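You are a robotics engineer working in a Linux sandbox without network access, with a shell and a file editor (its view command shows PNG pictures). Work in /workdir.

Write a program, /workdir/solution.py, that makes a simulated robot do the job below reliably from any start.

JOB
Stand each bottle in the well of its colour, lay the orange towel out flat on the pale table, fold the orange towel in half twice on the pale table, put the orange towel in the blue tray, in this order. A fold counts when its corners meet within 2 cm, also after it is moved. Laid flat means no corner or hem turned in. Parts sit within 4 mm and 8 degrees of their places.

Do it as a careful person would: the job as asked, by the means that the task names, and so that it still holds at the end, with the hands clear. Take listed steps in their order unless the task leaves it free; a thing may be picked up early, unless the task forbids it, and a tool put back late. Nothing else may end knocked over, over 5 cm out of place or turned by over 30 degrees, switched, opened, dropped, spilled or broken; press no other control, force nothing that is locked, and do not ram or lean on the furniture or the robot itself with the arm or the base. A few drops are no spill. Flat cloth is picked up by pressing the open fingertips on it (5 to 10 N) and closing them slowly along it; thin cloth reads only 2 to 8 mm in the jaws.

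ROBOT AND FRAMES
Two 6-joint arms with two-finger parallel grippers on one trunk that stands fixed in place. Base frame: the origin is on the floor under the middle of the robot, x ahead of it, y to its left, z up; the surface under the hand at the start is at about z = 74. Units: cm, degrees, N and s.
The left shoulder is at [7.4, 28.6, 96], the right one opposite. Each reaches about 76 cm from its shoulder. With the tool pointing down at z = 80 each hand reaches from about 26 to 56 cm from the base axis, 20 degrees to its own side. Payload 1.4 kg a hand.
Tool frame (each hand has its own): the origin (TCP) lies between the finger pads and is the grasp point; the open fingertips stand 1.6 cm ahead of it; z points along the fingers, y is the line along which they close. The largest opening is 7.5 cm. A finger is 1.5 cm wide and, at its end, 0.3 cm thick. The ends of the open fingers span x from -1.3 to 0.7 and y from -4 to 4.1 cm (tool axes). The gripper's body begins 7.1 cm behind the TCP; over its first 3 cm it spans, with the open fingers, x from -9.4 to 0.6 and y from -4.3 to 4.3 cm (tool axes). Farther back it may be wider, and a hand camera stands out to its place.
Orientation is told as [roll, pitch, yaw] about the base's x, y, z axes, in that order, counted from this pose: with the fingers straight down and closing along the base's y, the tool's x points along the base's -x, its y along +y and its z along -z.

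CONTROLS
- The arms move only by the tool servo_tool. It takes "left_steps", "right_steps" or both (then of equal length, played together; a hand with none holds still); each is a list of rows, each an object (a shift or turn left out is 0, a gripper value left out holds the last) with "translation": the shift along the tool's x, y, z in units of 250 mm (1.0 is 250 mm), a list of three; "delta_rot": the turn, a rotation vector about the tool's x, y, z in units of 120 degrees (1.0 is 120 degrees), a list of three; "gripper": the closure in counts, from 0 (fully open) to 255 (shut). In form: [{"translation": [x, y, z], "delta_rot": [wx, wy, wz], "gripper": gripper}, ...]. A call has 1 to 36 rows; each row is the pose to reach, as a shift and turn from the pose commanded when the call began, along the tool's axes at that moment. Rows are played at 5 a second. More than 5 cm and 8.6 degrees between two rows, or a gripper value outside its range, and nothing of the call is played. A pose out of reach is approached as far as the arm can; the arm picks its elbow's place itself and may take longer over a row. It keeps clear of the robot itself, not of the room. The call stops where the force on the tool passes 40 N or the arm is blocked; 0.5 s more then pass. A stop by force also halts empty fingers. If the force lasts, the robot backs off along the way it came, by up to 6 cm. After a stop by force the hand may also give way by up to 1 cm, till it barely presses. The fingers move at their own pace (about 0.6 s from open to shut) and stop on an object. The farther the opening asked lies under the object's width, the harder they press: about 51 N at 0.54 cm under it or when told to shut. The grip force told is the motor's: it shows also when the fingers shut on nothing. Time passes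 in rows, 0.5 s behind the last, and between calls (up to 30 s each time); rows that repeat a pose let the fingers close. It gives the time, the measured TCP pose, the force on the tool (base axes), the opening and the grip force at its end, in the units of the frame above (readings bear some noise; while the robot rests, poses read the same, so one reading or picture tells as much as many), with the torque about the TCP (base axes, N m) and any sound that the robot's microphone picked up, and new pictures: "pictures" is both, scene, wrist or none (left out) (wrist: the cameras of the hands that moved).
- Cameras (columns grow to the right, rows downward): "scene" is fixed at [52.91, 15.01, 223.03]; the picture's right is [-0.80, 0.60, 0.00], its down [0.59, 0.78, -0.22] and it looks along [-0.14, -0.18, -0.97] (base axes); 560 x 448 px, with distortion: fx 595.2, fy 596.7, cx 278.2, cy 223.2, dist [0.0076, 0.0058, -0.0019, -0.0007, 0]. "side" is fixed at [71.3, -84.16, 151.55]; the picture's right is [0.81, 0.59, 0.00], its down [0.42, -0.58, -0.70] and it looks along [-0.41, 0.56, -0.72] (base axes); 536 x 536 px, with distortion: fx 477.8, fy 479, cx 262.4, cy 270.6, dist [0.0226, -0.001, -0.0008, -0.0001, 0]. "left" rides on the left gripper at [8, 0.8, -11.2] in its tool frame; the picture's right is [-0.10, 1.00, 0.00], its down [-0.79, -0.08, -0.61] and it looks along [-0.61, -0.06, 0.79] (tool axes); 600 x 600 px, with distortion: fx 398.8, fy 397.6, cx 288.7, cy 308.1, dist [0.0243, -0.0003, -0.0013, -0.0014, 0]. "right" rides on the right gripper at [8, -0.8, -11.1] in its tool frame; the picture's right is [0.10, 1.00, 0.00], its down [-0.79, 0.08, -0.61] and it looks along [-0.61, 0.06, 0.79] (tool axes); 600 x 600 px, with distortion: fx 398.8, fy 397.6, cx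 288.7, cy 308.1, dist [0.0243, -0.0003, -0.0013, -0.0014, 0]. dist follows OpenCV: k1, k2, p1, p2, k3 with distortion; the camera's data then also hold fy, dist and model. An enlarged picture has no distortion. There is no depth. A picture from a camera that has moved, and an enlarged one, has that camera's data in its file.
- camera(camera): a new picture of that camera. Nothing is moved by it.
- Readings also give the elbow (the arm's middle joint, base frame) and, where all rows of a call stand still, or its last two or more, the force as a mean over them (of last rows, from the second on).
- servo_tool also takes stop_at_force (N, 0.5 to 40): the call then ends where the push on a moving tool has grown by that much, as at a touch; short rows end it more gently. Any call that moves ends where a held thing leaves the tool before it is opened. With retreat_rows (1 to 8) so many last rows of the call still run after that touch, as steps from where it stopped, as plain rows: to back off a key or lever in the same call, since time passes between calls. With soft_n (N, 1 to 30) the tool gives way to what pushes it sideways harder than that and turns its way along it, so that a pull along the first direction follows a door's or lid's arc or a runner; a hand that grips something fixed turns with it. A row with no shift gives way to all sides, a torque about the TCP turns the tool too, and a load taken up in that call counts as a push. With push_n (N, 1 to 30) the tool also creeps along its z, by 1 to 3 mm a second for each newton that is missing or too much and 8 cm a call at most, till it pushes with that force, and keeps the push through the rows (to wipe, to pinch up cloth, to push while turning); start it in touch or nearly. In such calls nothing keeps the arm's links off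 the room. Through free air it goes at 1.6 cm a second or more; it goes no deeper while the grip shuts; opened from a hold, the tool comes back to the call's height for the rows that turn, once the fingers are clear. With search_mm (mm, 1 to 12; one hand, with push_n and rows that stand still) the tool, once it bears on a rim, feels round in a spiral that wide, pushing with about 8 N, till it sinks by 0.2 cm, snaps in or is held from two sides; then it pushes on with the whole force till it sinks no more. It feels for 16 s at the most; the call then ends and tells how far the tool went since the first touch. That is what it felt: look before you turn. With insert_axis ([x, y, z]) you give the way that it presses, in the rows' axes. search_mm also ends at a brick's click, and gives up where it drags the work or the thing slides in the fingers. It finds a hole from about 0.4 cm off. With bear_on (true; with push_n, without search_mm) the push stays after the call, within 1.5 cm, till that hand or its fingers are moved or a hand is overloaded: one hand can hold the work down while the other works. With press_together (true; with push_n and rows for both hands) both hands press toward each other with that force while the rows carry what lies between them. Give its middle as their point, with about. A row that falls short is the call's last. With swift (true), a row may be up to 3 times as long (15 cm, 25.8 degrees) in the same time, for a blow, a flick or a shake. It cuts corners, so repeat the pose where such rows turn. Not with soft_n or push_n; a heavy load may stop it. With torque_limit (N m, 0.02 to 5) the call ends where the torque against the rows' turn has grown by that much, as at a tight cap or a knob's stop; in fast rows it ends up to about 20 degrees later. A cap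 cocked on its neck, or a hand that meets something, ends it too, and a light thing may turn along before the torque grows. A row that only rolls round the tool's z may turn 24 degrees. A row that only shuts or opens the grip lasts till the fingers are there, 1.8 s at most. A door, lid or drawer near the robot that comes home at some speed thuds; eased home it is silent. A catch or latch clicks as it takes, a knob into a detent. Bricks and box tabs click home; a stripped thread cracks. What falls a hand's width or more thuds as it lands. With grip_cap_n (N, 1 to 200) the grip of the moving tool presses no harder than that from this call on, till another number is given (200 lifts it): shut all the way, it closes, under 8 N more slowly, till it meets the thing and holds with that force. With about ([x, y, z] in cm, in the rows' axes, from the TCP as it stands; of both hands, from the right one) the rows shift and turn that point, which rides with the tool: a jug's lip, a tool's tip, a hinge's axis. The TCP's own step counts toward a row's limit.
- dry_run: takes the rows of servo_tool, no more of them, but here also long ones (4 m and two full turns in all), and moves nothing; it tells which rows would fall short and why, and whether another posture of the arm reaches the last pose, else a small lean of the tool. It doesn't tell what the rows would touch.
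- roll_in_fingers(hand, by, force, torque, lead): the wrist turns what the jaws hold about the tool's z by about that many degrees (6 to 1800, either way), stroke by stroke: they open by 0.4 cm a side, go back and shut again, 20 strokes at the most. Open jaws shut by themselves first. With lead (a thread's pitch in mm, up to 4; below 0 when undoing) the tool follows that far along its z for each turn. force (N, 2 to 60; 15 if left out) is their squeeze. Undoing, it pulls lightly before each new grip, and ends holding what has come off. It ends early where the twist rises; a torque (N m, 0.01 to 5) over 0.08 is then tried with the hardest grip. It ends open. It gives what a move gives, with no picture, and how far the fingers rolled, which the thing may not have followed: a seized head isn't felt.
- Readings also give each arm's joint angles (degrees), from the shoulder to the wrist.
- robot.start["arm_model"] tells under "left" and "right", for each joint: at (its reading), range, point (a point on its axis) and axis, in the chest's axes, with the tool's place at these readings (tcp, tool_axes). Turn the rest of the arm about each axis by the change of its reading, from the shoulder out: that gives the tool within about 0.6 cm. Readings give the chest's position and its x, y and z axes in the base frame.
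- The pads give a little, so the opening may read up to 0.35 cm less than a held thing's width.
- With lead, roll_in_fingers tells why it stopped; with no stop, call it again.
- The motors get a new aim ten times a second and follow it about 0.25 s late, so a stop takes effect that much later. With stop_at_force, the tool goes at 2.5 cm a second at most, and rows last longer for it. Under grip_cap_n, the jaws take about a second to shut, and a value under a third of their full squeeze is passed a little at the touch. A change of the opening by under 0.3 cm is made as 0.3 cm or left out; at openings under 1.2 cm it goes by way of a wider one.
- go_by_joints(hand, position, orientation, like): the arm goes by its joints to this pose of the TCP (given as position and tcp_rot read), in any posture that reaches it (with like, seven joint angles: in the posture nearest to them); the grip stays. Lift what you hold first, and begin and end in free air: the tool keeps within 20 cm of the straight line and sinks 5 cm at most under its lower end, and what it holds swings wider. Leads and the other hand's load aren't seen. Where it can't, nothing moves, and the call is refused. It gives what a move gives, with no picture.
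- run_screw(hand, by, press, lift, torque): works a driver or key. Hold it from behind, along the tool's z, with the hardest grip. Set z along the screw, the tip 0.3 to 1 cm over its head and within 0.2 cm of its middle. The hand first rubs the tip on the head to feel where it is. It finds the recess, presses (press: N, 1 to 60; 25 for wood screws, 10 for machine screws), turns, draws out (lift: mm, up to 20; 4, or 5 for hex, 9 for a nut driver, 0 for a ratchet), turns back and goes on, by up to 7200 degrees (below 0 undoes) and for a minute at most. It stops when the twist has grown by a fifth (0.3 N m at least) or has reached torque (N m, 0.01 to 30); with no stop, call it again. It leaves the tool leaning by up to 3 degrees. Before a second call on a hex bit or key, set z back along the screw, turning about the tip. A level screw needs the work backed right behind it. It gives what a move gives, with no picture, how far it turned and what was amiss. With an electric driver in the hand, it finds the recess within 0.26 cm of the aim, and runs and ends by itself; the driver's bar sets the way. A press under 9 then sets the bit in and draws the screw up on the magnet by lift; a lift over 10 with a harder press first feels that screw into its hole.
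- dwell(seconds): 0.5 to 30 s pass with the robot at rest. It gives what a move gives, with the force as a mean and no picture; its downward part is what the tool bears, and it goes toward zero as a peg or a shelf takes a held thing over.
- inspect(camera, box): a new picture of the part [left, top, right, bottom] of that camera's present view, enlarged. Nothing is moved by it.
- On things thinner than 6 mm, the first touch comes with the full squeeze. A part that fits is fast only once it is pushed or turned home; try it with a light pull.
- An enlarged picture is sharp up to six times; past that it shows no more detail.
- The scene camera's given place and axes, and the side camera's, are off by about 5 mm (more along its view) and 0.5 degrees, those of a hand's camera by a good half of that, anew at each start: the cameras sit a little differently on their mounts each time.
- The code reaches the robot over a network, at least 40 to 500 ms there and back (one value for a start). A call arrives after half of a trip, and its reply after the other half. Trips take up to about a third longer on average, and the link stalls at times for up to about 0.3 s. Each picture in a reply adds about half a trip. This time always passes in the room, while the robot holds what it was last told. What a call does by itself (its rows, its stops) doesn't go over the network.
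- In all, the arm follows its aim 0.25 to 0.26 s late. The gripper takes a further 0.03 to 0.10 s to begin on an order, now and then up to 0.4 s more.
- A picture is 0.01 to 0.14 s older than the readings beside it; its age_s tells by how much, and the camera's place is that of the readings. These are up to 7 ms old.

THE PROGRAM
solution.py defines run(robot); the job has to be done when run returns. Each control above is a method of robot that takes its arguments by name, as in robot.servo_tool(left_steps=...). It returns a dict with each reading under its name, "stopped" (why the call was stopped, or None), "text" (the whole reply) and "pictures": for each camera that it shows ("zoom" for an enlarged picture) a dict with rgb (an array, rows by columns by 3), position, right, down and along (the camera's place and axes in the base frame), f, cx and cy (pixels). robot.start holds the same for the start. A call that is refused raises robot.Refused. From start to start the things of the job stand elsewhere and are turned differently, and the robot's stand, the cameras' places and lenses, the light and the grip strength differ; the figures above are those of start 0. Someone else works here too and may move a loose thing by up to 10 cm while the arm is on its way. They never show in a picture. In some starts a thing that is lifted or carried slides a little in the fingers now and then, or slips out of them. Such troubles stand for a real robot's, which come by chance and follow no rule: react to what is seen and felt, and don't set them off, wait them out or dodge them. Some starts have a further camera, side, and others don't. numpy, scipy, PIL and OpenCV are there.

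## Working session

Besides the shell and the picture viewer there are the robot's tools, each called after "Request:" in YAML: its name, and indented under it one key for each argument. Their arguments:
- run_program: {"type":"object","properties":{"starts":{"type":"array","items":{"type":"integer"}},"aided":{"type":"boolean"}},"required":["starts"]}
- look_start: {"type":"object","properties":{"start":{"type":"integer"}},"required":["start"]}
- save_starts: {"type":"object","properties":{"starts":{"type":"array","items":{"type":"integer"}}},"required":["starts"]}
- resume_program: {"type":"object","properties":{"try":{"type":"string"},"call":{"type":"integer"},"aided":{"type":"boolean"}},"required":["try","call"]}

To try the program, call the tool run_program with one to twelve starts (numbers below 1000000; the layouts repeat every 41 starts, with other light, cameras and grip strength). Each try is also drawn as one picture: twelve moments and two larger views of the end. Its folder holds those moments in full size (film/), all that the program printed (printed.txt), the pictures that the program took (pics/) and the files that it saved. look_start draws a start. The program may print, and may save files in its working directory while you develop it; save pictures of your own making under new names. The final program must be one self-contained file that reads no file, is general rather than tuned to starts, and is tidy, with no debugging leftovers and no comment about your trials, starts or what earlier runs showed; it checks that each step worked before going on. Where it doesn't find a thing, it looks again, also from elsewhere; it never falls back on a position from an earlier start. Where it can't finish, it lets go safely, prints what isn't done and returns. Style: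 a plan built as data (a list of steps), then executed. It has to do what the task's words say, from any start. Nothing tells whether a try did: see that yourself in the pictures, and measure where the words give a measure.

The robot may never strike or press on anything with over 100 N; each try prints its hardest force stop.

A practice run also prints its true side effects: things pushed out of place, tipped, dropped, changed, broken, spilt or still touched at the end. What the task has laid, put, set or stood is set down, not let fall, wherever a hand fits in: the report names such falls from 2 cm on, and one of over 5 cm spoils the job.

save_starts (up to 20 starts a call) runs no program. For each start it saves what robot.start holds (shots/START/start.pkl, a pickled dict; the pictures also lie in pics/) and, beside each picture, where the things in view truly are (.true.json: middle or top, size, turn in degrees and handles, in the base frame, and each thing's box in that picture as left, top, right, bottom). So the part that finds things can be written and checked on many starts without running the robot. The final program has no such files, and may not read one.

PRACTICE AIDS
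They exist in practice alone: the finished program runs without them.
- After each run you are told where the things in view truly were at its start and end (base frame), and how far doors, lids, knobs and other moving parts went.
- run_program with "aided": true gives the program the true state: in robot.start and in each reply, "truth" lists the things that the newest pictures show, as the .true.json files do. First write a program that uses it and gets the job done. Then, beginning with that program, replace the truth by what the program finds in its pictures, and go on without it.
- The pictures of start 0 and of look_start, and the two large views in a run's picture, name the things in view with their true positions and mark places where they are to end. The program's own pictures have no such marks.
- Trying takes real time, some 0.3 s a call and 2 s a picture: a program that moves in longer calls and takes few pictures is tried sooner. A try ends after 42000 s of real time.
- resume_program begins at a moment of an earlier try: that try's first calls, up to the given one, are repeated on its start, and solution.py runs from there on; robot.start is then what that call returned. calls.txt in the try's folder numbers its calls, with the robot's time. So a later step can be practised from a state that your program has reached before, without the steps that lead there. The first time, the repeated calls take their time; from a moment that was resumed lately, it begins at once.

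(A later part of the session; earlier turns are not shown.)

Request:
resume_program:
  try: "055_start10"
  call: 77
  aided: true

```text
start 10: the program ran to its end; ended at 179 s after 35 calls; force stops 0; side effects: none; picture: runs/058_start10/film.png
truly, at the start (base frame, cm): white bottle holder middle [45.3, 24.2, 76.3], turned -90.0 degrees; green treatment bottle middle [37.9, 16.4, 78.9], turned -61.0 degrees; blue treatment bottle middle [33.8, 26.9, 78.9], turned -10.0 degrees; yellow treatment bottle middle [26.3, 10.6, 75.5], turned 97.0 degrees; purple treatment bottle middle [26.3, 31.7, 75.4], turned -89.0 degrees; red treatment bottle middle [39.5, 25.5, 78.9], turned -164.0 degrees; orange towel middle [37.0, -18.4, 76.3], its own corners [[46.6, -17.7, 74.3], [39.5, -7.4, 74.3], [29.9, -6.1, 77.4], [27.7, -29.0, 74.5]], 30% lying open; pale table top [55.0, -29.2, 74.0], turned 90.0 degrees; towel tray top [43.9, -53.8, 74.4], turned -79.0 degrees; small project board middle [40.3, 24.2, 74.4], turned -90.0 degrees; blue tray middle [43.9, -53.8, 75.7], turned -79.0 degrees
truly, at the end (base frame, cm): white bottle holder middle [45.3, 24.2, 76.3], turned -90.0 degrees; green treatment bottle middle [37.9, 16.4, 78.9], turned -61.0 degrees; blue treatment bottle middle [33.8, 26.9, 78.9], turned -10.0 degrees; yellow treatment bottle middle [26.3, 10.6, 75.5], turned 97.0 degrees; purple treatment bottle middle [26.3, 31.7, 75.4], turned -89.0 degrees; red treatment bottle middle [39.5, 25.5, 78.9], turned -164.0 degrees; orange towel middle [43.0, -12.5, 74.6], its own corners [[53.2, -27.7, 74.3], [54.1, 1.7, 74.6], [54.7, 1.6, 75.2], [52.7, -27.9, 74.8]], 52% lying open; pale table top [55.0, -29.2, 74.0],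 turned 90.0 degrees; towel tray top [43.9, -53.8, 74.4], turned -79.0 degrees; blue tray middle [43.9, -53.8, 75.7], turned -79.0 degrees; small project board middle [40.3, 24.2, 74.4], turned -90.0 degrees
```

```bash
cd /workdir; R=$(ls runs | tail -1); echo $R; grep -E 'TRUE|pinned|carry' runs/$R/log.txt | cut -c1-220; python3 dev/g.py ${R:0:3}; python3 dev/s.py $R 5 320 23 99
```

```text
058_start10
[8 0s]       TRUE [ 26.3 -26.6  74.4  27.1   2.2  74.3  72.6   2.1  74.3  72.  -27.5  74.3] top 75.0 open 1.0 gaps03,12,01,23 [45.71 45.5  28.81 29.61]
[18 155s] pinned {'left': array([ 0.07, 11.46,  0.52]), 'right': array([  0.21, -13.09,   0.2 ])}
[22 155s]       TRUE [ 28.7 -27.1  74.4  29.8   2.   74.3  70.5   1.7  74.3  69.5 -27.6  74.3] top 78.9 open 0.92 gaps03,12,01,23 [40.8  40.7  29.12 29.32]
[22 155s]   carry [('l', array([49.64,  0.69, 86.  ]), array([-15., -15.,   0.])), ('r', array([ 49.49, -24.49,  86.  ]), array([0., 0., 0.]))] 1.3
[22 155s]   carry [('l', array([49.64,  0.69, 97.5 ]), array([-15.,   0., -15.])), ('r', array([ 49.49, -24.49,  97.5 ]), array([0., 0., 0.]))] 0.59
[22 155s]   carry [('l', array([65.  ,  0.59, 97.  ]), array([  0.,  15., -15.])), ('r', array([ 65.  , -24.59,  97.  ]), array([15., 15.,  0.]))] 1.14
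[24 161s]       TRUE [ 65.6 -27.6  76.   63.9   1.1  75.9  64.2   1.7  76.3  66.8 -27.4  77.6] top 98.4 open 0.1 gaps03,12,01,23 [ 1.22  0.67 28.75 29.22]
[24 161s]   carry [('l', array([63.  ,  0.59, 95.8 ]), array([  0.,  15., -15.])), ('r', array([ 63.  , -24.59,  95.8 ]), array([15.,  0., -0.]))] 0.76
[24 161s]   carry [('l', array([49.  ,  0.59, 89.3 ]), array([  0.,  15., -15.])), ('r', array([ 49.  , -24.59,  89.3 ]), array([15.,  0., -0.]))] 0.99
[26 166s]       TRUE [ 59.7 -27.7  74.3  60.3   1.4  74.6  61.    1.3  75.2  59.3 -28.   74.8] top 90.4 open 0.29 gaps03,12,01,23 [ 0.5   0.71 29.11 29.35]
[26 166s]   carry [('l', array([39.  ,  0.59, 81.  ]), array([ -0.,   0., -15.])), ('r', array([ 39.  , -24.59,  81.  ]), array([15., 15., -0.]))] 0.8
[26 166s]   carry [('l', array([33.  ,  0.59, 76.  ]), array([-15.,  15., -15.])), ('r', array([ 33.  , -24.59,  76.  ]), array([ 0., 15.,  0.]))] 0.89
[28 169s]       TRUE [ 53.2 -27.7  74.3  54.1   1.7  74.6  54.7   1.6  75.2  52.7 -27.9  74.8] top 78.0 open 0.49 gaps03,12,01,23 [ 0.54  0.61 29.41 29.57]
[34 178s]       TRUE [ 53.2 -27.7  74.3  54.1   1.7  74.6  54.7   1.6  75.2  52.7 -27.9  74.8] top 75.3 open 0.52 gaps03,12,01,23 [ 0.54  0.61 29.41 29.57]
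[35 178s]       TRUE [ 53.2 -27.7  74.3  54.1   1.7  74.6  54.7   1.6  75.2  52.7 -27.9  74.8] top 75.3 open 0.52 gaps03,12,01,23 [ 0.54  0.61 29.41 29.57]
058_start10
   33 half L (  0.6  -0.1 z 0.6) R ( -0.5  -0.2 z 0.5)
5
```

View /workdir/viz/a.jpg

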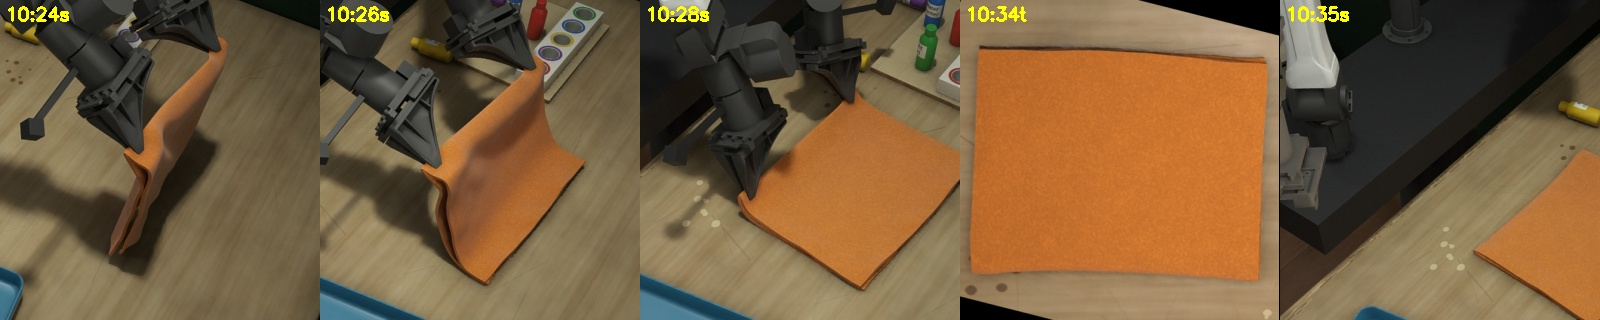

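```bash
cd /workdir && grep -E 'carry|take middle' runs/057_start10/log.txt | cut -c1-220; grep -E 'take middle' runs/058_start10/log.txt
```

```text
[8 0s] take middle 2.12 [ 49.56 -11.9   74.  ] {'left': (np.float64(-101.0), array([-0.12, -0.58, -0.81])), 'right': (np.float64(79.0), array([ 0.,  0., -1.]))}
[22 154s]   carry [('l', array([49.64,  0.66, 86.  ]), array([-15., -15.,   0.])), ('r', array([ 49.49, -24.46,  86.  ]), array([0., 0., 0.]))] 1.42
[22 154s]   carry [('l', array([49.64,  0.66, 97.  ]), array([-15., -15., -15.])), ('r', array([ 49.49, -24.46,  97.  ]), array([0., 0., 0.]))] 0.69
[22 154s]   carry [('l', array([64.  ,  0.56, 96.  ]), array([-15., -15., -15.])), ('r', array([ 64.  , -24.56,  96.  ]), array([0., 0., 0.]))] 0.8
[24 160s]   carry [('l', array([62.  ,  0.56, 94.6 ]), array([-15., -15., -15.])), ('r', array([ 62.  , -24.56,  94.6 ]), array([0., 0., 0.]))] 0.66
[24 160s]   carry [('l', array([49.  ,  0.56, 88.5 ]), array([-15.,   0., -15.])), ('r', array([ 49.  , -24.56,  88.5 ]), array([ 0., 15.,  0.]))] 0.86
[26 164s]   carry [('l', array([39.  ,  0.56, 81.  ]), array([  0.,   0., -15.])), ('r', array([ 39.  , -24.56,  81.  ]), array([15., 15.,  0.]))] 0.95
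[26 164s]   carry [('l', array([33.  ,  0.56, 76.  ]), array([  0.,  15., -15.])), ('r', array([ 33.  , -24.56,  76.  ]), array([15., 15.,  0.]))] 0.82
[8 0s] take middle 1.44 [ 49.56 -11.9   74.  ] {'left': (np.float64(-95.0), array([-0.05, -0.5 , -0.87])), 'right': (np.float64(85.0), array([ 0.,  0., -1.]))}
```

```bash
cd /workdir; for r in runs/050_* runs/055_*; do echo -n "${r:5} "; grep -E '\] (span|TOWEL|second tip|far edge [0-9])' $r/log.txt | awk '/span/{printf "| s%.0f ",$4; p=1} /second/{printf "x "} /far edge/{printf "DRAW ";p=1} /TOWEL/{if(p)printf "A%.0f ",$5;p=0} END{print ""}'; done; for r in runs/056_*; do echo -n "${r:5} "; grep -E '\] (span|TOWEL|added|far edge [0-9])' $r/log.txt | awk '/span/{printf "| s%.0f ",$5; p=1} /added/{printf "x "} /far edge/{printf "DRAW ";p=1} /TOWEL/{if(p)printf "A%.0f ",$5;p=0} END{print ""}'; done; grep -E 'TROUBLE|STEP' runs/056_start3/log.txt | head -5 | cut -c1-200; grep -n -m1 -B8 TROUBLE runs/056_start3/log.txt | cut -c1-250
```

```text
050_start12 | s29 A827 | s23 A1011 DRAW A1327 
050_start16 | s31 A832 DRAW A1361 
050_start19 | s26 A1027 DRAW A1342 | s25 A962 DRAW A1349 
050_start2 x | s24 A1018 DRAW A1347 | s24 A956 
050_start23 | s26 A962 DRAW A1336 
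050_start25 | s25 A697 DRAW A1347 | s25 A1000 DRAW A1342 
050_start27 | s25 A1026 DRAW A1299 | s26 A1038 DRAW A1340 
050_start7 | s25 A1033 DRAW A1338 | s12 A369 | s33 A393 
055_start0 | s19 A383 | s14 A374 | s22 A424 
055_start1 | s29 A1050 DRAW A1339 | s19 A424 | s33 A398 
055_start10 | s25 A955 DRAW A1350 
055_start11 | s33 A441 | s19 A559 x x x x 
055_start3 | s27 A1031 DRAW A1342 | s17 A394 | s33 A481 
055_start4 | s25 A1015 DRAW A1314 | s25 A1073 DRAW A1346 
055_start5 | s27 A1105 DRAW A1341 
055_start6 | s21 A761 | s25 A1072 DRAW A1329 | s24 A1031 
055_start8 | s33 A405 | s16 A402 x | s31 A471 | s33 A570 
055_start9 | s28 A418 | s29 A569 | s24 A538 
056_start0 | s42 x x x A471 | s47 x x x A649 | s50 x x x A532 | s39 x x x A558 | s32 x x x A848 
056_start1 | s44 | s25 A1003 DRAW A1347 
056_start10 x | s42 x x x A653 | s45 | s26 A1027 DRAW A1342 
056_start11 | s45 | s26 A965 DRAW A1344 
056_start3 
056_start4 | s42 | s24 A486 | s47 | s26 A1018 DRAW A1345 
056_start5 | s49 | s21 A458 x x x 
056_start6 | s41 x | s22 A464 | s39 | s28 A571 | s39 | s26 A1034 DRAW A1359 
056_start8 x x x | s29 x x x A621 | s46 | s25 A1012 DRAW A1347 
056_start9 x x x x x x x x x | s44 x x x A600 | s43 | s18 A541 
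[27 32s] STEP lay the towel out flat 1
[28 36s] TROUBLE stopped in row 15 (left hand): the arm was blocked (forearm on something outside); the commanded pose is now the measured one
[30 39s] TROUBLE stopped in row 3 (left hand): the arm was blocked; the commanded pose is now the measured one
[32 41s] TROUBLE stopped in row 3 (left hand): the arm was blocked (forearm on something outside); the commanded pose is now the measured one
[34 43s] TROUBLE stopped in row 3 (left hand): the arm was blocked; the commanded pose is now the measured one
25-[24 25s] bottle blue [np.float64(1.64), np.float64(0.27), np.float64(0.08)] [26.91 30.77 75.45] [0.1 1.  0. ]
26-[24 25s] bottle green [np.float64(0.18), np.float64(2.24), np.float64(1.97)] [36.45  8.5  74.9 ] [0. 0. 1.]
27-[25 32s]    mv r tip [ 22.94 -50.05  97.97] err [ 0.2  -0.12 -0.08] 0.35 F [ 1.5 -0.1 -0.3] w 0.0   
28-[26 32s] tray 0.21 [ 50.21 -52.59  74.  ] 157.05
29-[27 32s] TOWEL area 364.37 at [ 37.03 -25.31] -40.48 sides [23.78  7.31 20.17 18.53] ragged 5.47 flaws [0.3, 6.1, 6.6, 63.6, 61.0, 54.6, 33.0, 95.5, 42.8, 1.0, 21.7, 6.8, 3.1]
30-[27 32s]       TRUE [ 48.3 -25.7  74.3  42.6 -15.4  74.3  36.8 -11.   74.3  25.9 -32.5  74.5] top 81.5 open 0.29 gaps03,12,01,23 [23.41  7.28 11.77 24.11]
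31-[27 32s] STEP lay the towel out flat 1
32-[28 36s]    mv l tip [ 33.03   3.82 121.34] err [ 10.15 -22.67 -20.5 ] 73.79 F [ 1.7 -1.2  1.4] w 0.0  stopped in row 15 (left hand): the arm was blocked (forearm on something outside); the commanded pose is now the measured one ['the left forearm
33:[28 36s] TROUBLE stopped in row 15 (left hand): the arm was blocked (forearm on something outside); the commanded pose is now the measured one
```

```bash
cd /workdir && grep -E 'mv l' runs/056_start3/log.txt | tail -7 | cut -c1-600; python3 -c "
import json;d=json.load(open('shots/3/pics/000_scene.true.json'));print([ (t['name']) for t in (d if isinstance(d,list) else d['things'])])" 2>&1 | tail -1; ls runs/056_start3/film | head -20
```

```text
[38 47s]    mv l tip [ 35.64   8.87 126.14] err [ 0.07  0.03 -0.04] 0.03 F [ 1.2 -0.8  0.3] w 5.03   ['the left forearm leant on something, up to 10 N', 'stops so far: 6']
[41 48s]    mv l tip [ 35.72   9.64 126.89] err [ 12.78 -17.11 -15.4 ] 56.13 F [ 2.   0.  -0.2] w 5.03  stopped in row 2 (left hand): the arm was blocked (forearm on something outside); the commanded pose is now the measured one ['the left forearm leant on something, up to 20 N', 'stops so far: 7']
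[42 49s]    mv l tip [ 35.72   9.65 126.89] err [ 0.    0.01 -0.01] 0.01 F [ 1.7 -0.7  0.1] w 5.03   ['the left forearm leant on something, up to 10 N', 'stops so far: 7']
[45 51s]    mv l tip [ 35.71  10.91 128.13] err [ 12.78 -15.88 -14.25] 52.78 F [1.6 0.5 0.2] w 5.03  stopped in row 3 (left hand): the arm was blocked; the commanded pose is now the measured one ['the left forearm leant on something, up to 26 N', 'stops so far: 8']
[46 52s]    mv l tip [ 35.72  10.91 128.13] err [ 0.01 -0.   -0.01] 0.1 F [ 0.8 -0.2  0. ] w 5.03   ['the left forearm leant on something, up to 7 N', 'stops so far: 8']
[49 54s]    mv l tip [ 35.49  12.35 129.47] err [ 12.58 -14.48 -13.03] 49.06 F [ 0.6  1.2 -1.6] w 5.03  stopped in row 3 (left hand): the arm was blocked (forearm on something outside); the commanded pose is now the measured one ['the left forearm leant on something, up to 33 N', 'stops so far: 9']
[50 55s]    mv l tip [ 35.52  12.36 129.42] err [ 0.03  0.01 -0.06] 0.01 F [0.3 1.3 0.2] w 5.03   ['the left forearm leant on something, up to 4 N', 'stops so far: 9']
['white bottle holder', 'green treatment bottle', 'blue treatment bottle', 'yellow treatment bottle', 'purple treatment bottle', 'red treatment bottle', 'orange towel', 'pale table', 'towel tray', 'small project board', 'blue tray']
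00_0s.png
01_7s.png
02_14s.png
03_25s.png
04_32s.png
05_32s.png
06_38s.png
07_43s.png
08_47s.png
09_52s.png
10_55s.png
11_56s.png
```

View /workdir/runs/056_start3/film.png

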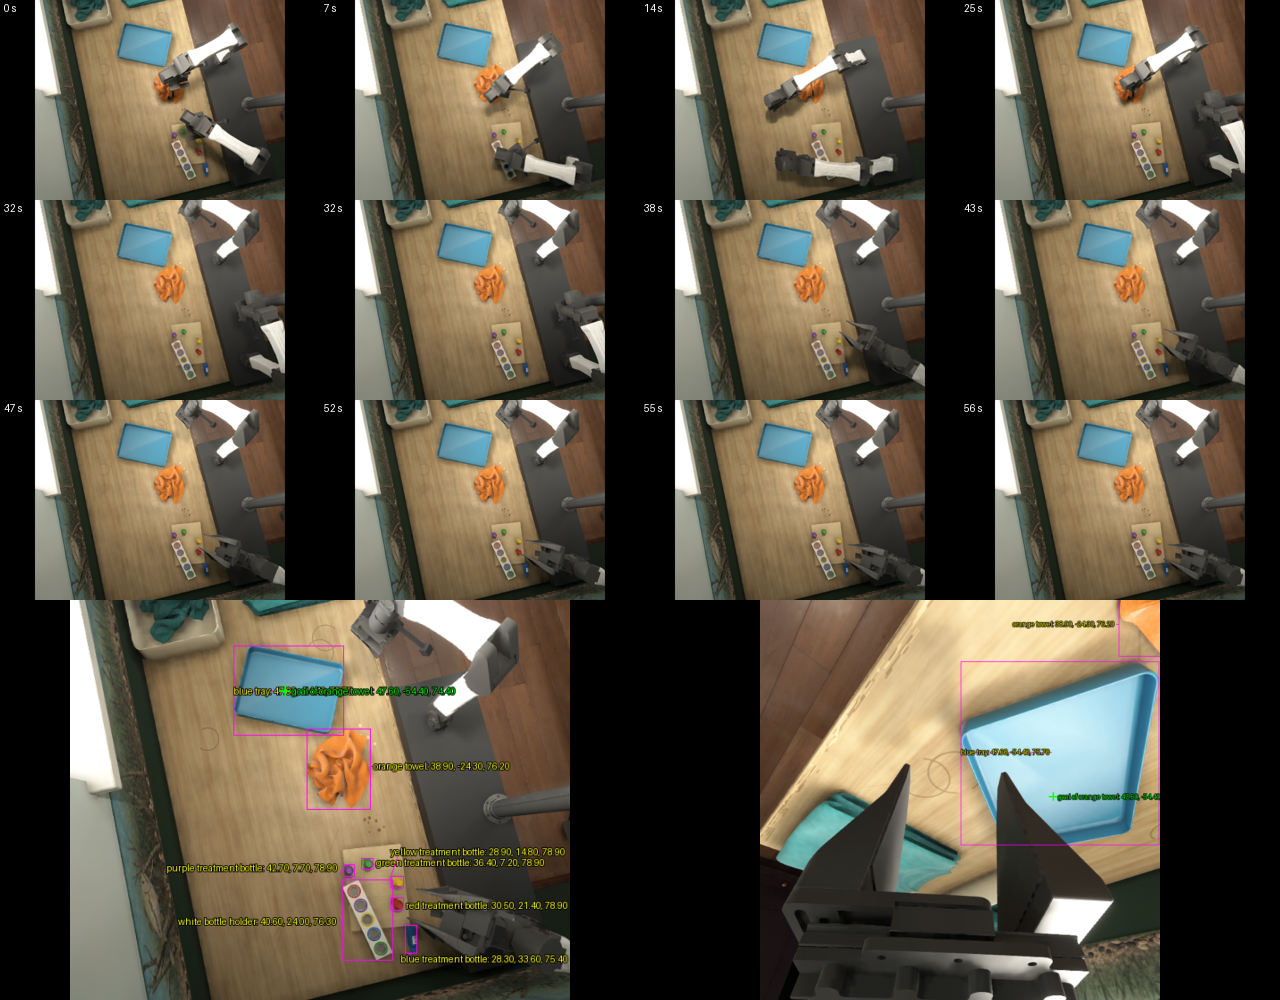

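```bash
cd /workdir && grep -m1 -B9 'TROUBLE out of reach' runs/056_start5/log.txt | cut -c1-420; grep -h TROUBLE runs/05[056]_*/log.txt | sed 's/^[^ ]* [^ ]* //; s/row [0-9]*/row/' | cut -c1-100 | sort | uniq -c | sort -rn
```

```text
[51 93s]    mv l tip [ 48.52 -15.16  89.47] err [0.1  0.08 0.3 ] 0.66 F [ 4.1 -2.6 -1.3] w 6.2   
[52 95s]    mv l tip [ 48.55 -15.16  80.4 ] err [0.14 0.08 0.14] 0.26 F [ 4.1 -1.8 -0.3] w 6.2   
[53 96s]    mv l tip [ 48.6  -15.14  75.39] err [0.18 0.11 0.12] 0.27 F [-6.3  3.4  1.8] w 6.2   
[54 100s]    mv l tip [ 51.39 -16.51  75.16] err [ 0.89 -0.89  0.22] 5.02 F [ 3.1 -1.3  8.4] w 0.36 {'push_n': 6, 'insert_axis': [-0.5820649666224438, 0.13917310096006538, 0.8011436965987888]}  
[55 102s]    mv l tip [ 50.52 -15.76  78.26] err [ 0.09  0.08 -0.29] 4.98 F [-0.4  0.7  4.4] w 0.36   
[55 102s]   carry [('r', array([ 42.53, -41.71,  98.  ]), array([ -0., -15., -15.])), ('l', array([ 36.07, -22.94,  98.  ]), array([-30., -15., -15.]))] 0.99
[55 102s]   carry [('r', array([ 42.53, -41.71, 110.  ]), array([-15., -30.,  -0.])), ('l', array([ 36.07, -22.94, 110.  ]), array([-45., -15., -15.]))] 1.07
[56 104s]    mv r tip [ 42.37 -41.69 103.91] err [ 0.07 -0.12 -5.84] 14.22 F [-1.4  0.1 -2.7] w 0.52   ["left hand out of reach, approached as far as the arm can: row 8 (row 8: the arm can't take that pose from this posture; short by 1.1 cm and 1.0 degrees)"]
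[56 104s]    mv l tip [ 36.42 -23.64 102.11] err [ 0.27 -0.79 -7.65] 11.93 F [-0.9  1.6 -0.1] w 0.36   ["left hand out of reach, approached as far as the arm can: row 8 (row 8: the arm can't take that pose from this posture; short by 1.1 cm and 1.0 degrees)"]
[56 104s] TROUBLE out of reach
      8 TROUBLE the right hand got no hold of a corner
      6 TROUBLE the orange towel is not in sight
      5 TROUBLE the left hand got no hold of a corner
      5 TROUBLE stopped in row (left hand): the arm was blocked (forearm on something outside); the commande
      4 TROUBLE the towel is not where it was
      4 TROUBLE stopped in row (left hand): the arm was blocked; the commanded pose is now the measured one
      3 TROUBLE there is no bare table beside the tray
      2 TROUBLE the left hand holds no cloth
      2 TROUBLE no tip of the towel is in reach of the left hand
      1 TROUBLE the towel's corners are out of reach
      1 TROUBLE out of reach
```

```bash
cd /workdir && grep -E 'TROUBLE (the orange towel is not|there is no bare|the left hand holds|no tip)|make room  ?[0-9]' runs/05[056]_*/log.txt | cut -c1-170
```

```text
runs/050_start12/log.txt:[28 40s] make room 6 [0.   0.   0.   0.   0.03 0.  ]
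runs/050_start2/log.txt:[123 197s] TROUBLE the left hand holds no cloth
runs/050_start23/log.txt:[113 219s] TROUBLE the orange towel is not in sight
runs/050_start23/log.txt:[121 232s] TROUBLE the orange towel is not in sight
runs/050_start27/log.txt:[28 43s] make room 4.5 [0.   0.   0.03 0.03 0.03]
runs/055_start0/log.txt:[110 213s] TROUBLE no tip of the towel is in reach of the left hand
runs/055_start5/log.txt:[28 39s] make room 7.5 [0. 0. 0. 0. 0. 0. 0. 0.]
runs/055_start6/log.txt:[28 33s] make room 4.5 [0.91 0.   0.   0.   0.  ]
runs/055_start6/log.txt:[28 33s] TROUBLE there is no bare table beside the tray
runs/055_start6/log.txt:[32 35s] make room 4.5 [0.91 0.   0.   0.   0.  ]
runs/055_start6/log.txt:[32 35s] TROUBLE there is no bare table beside the tray
runs/055_start8/log.txt:[28 32s] make room 10 [0. 0. 0. 0. 0. 0. 0. 0. 0. 0.]
runs/055_start8/log.txt:[38 48s] make room 3 [0.29 0.   0.  ]
runs/055_start8/log.txt:[38 48s] TROUBLE there is no bare table beside the tray
runs/055_start9/log.txt:[108 218s] TROUBLE no tip of the towel is in reach of the left hand
runs/056_start1/log.txt:[110 212s] TROUBLE the left hand holds no cloth
runs/056_start10/log.txt:[41 62s] TROUBLE the orange towel is not in sight
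runs/056_start10/log.txt:[98 176s] TROUBLE the orange towel is not in sight
runs/056_start5/log.txt:[28 36s] make room 7.5 [0. 0. 0. 0. 0. 0. 0.]
runs/056_start5/log.txt:[119 258s] TROUBLE the orange towel is not in sight
runs/056_start5/log.txt:[136 297s] TROUBLE the orange towel is not in sight
runs/056_start6/log.txt:[28 29s] make room 3 [0. 0.]
runs/056_start8/log.txt:[28 28s] make room 10 [0. 0. 0. 0. 0. 0. 0. 0. 0.]
runs/056_start8/log.txt:[38 44s] make room 3 [0. 0.]
```

```bash
cd /workdir && python3 dev/x5.py 050_start23,056_start10,056_start5,055_start0,055_start9 'TROUBLE (the orange towel is not|no tip)' -1 0 4 400 scene; sed -n '1,/^def find_wall/p' src/p4_see.py | head -90
```

```text
6
# ---------------------------------------------------------------- seeing rigid things

COLOURS = ("red", "purple", "yellow", "blue", "green")
# Hue, its tolerance and the least saturation, on logarithmic colour ratios.
HUES = {"red": (8, 20, 0.55), "purple": (-55, 25, 0.33), "yellow": (85, 13, 0.6),
        "blue": (-138, 26, 0.25), "green": (135, 22, 0.55), "orange": (49, 19, 0.52),
        "pale blue": (-157, 14, 0.22)}
TABLE = Grid((12, -85), (88, 64), 0.25)
BENCH = Grid((13, -12), (64, 64), 0.125)
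DIRECTIONS = circle(1, count=36)[:, :2].T

BOTTLE_RADIUS, BOTTLE_HEIGHT = 1.45, 8.0
BOTTLE = np.vstack([circle(1.3), circle(1.42, 0.15), circle(1.42, 5.8), circle(0.83, 7.95)])
HOLDER_SIZE, BOARD_SIZE, TRAY_SIZE = np.array([[24.4, 5.6, 2.8], [26, 19, 0.9], [33, 24, 3.5]])
BOARD_Z = TABLE_Z + BOARD_SIZE[2]
WELLS = np.outer(np.arange(-2, 3), [4.8, 0, 0])
RING_RADIUS, WELL_DEPTH = 1.91, 2.3
TRAY = np.vstack([corner + circle(2.2, z) for corner in rectangle(*TRAY_SIZE[:2] - 4.4)
                  for z in (2.0, TRAY_SIZE[2])])

# The pose of the holder's top face, and the place on it of each colour's well.
Holder = namedtuple("Holder", "pose wells")


def tint(view):
    return -np.diff(np.log(blurred(view.rgb, 0.7) * view.balance + 8), axis=-1) - [0.04, 0.08]


def coloured(view, colour):
    hue, tolerance, least = HUES[colour]
    tints = tint(view)
    return (abs(wrapped(bearing(tints) - hue)) < tolerance) & (norm(tints) > least)


def mask_from_above(view, mask, grid, z=TABLE_Z):
    return view.from_above(mask.astype(np.float32), grid, z) > 0.5


def broad_patches(view, colour):
    """Where a scene view shows more of a colour than a bottle has, with a margin."""
    broad = morph(mask_from_above(view, coloured(view, colour), TABLE), cv2.MORPH_ERODE, 9)
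    return sample(morph(broad, cv2.MORPH_DILATE, 18), TABLE.pixel(view.table_points())) > 0.5


def wooden(view):
    tints = tint(view)
    return ((abs(bearing(tints) - 65) < 25) & (abs(norm(tints) - 0.33) < 0.2)
            & (view.rgb[..., 1] * view.balance[1] > 55))


def moved(pose, change):
    """A pose that is shifted along the base's axes and turned about its own."""
    return Pose(pose.p + change[:3], pose.R @ turn_by(change[3:]))


def fit_outline(view, mask, shape, guess, spread, hidden=None):
    """The misfit and the pose at which a convex shape has the outline of the mask.

    spread tells how far each of the pose's six values may be from the guess.
    """
    outline = cv2.convexHull(np.argwhere(mask)[:, ::-1])[:, 0]
    seen = outline @ DIRECTIONS
    unseen = view.rgb.max(-1) == 0 if hidden is None else hidden | (view.rgb.max(-1) == 0)
    unseen[[0, -1]] = unseen[:, [0, -1]] = True
    cut_off = sample(morph(unseen, cv2.MORPH_DILATE, 3), outline[seen.argmax(0)]) > 0
    scale = norm(guess.p - view.pose.p) / view.K[0, 0]

    def misses(values):
        points = placed(moved(guess, values * spread), shape)
        over = (view.pixel(points) @ DIRECTIONS).max(0) - seen.max(0) - 0.3
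        return np.where(cut_off, np.minimum(over, 0), over)

    values = least_squares(lambda v: np.r_[misses(v) / 1.5, v], np.zeros(6), loss="soft_l1",
                           max_nfev=25).x
    return scale * np.sqrt(np.mean(misses(values) ** 2)), moved(guess, values * spread)


def ring_masks(view, grid, z):
    """For each colour, its thin traces on a grid."""
    masks = [mask_from_above(view, coloured(view, colour), grid, z) for colour in COLOURS]
    radius = round(0.45 / grid.step)
    return [mask & ~morph(morph(mask, cv2.MORPH_ERODE, radius), cv2.MORPH_DILATE, radius + 2)
            for mask in masks]


def find_holder(view):
    top = BOARD_Z + HOLDER_SIZE[2]
    off_ring = abs(norm(Grid.around([0, 0], 2.7, BENCH.step).points(0)) - RING_RADIUS)
    kernel = (off_ring < 0.25) / np.sum(off_ring < 0.25)
    rings = np.stack([cv2.filter2D(mask.astype(np.float32), -1, kernel)
```

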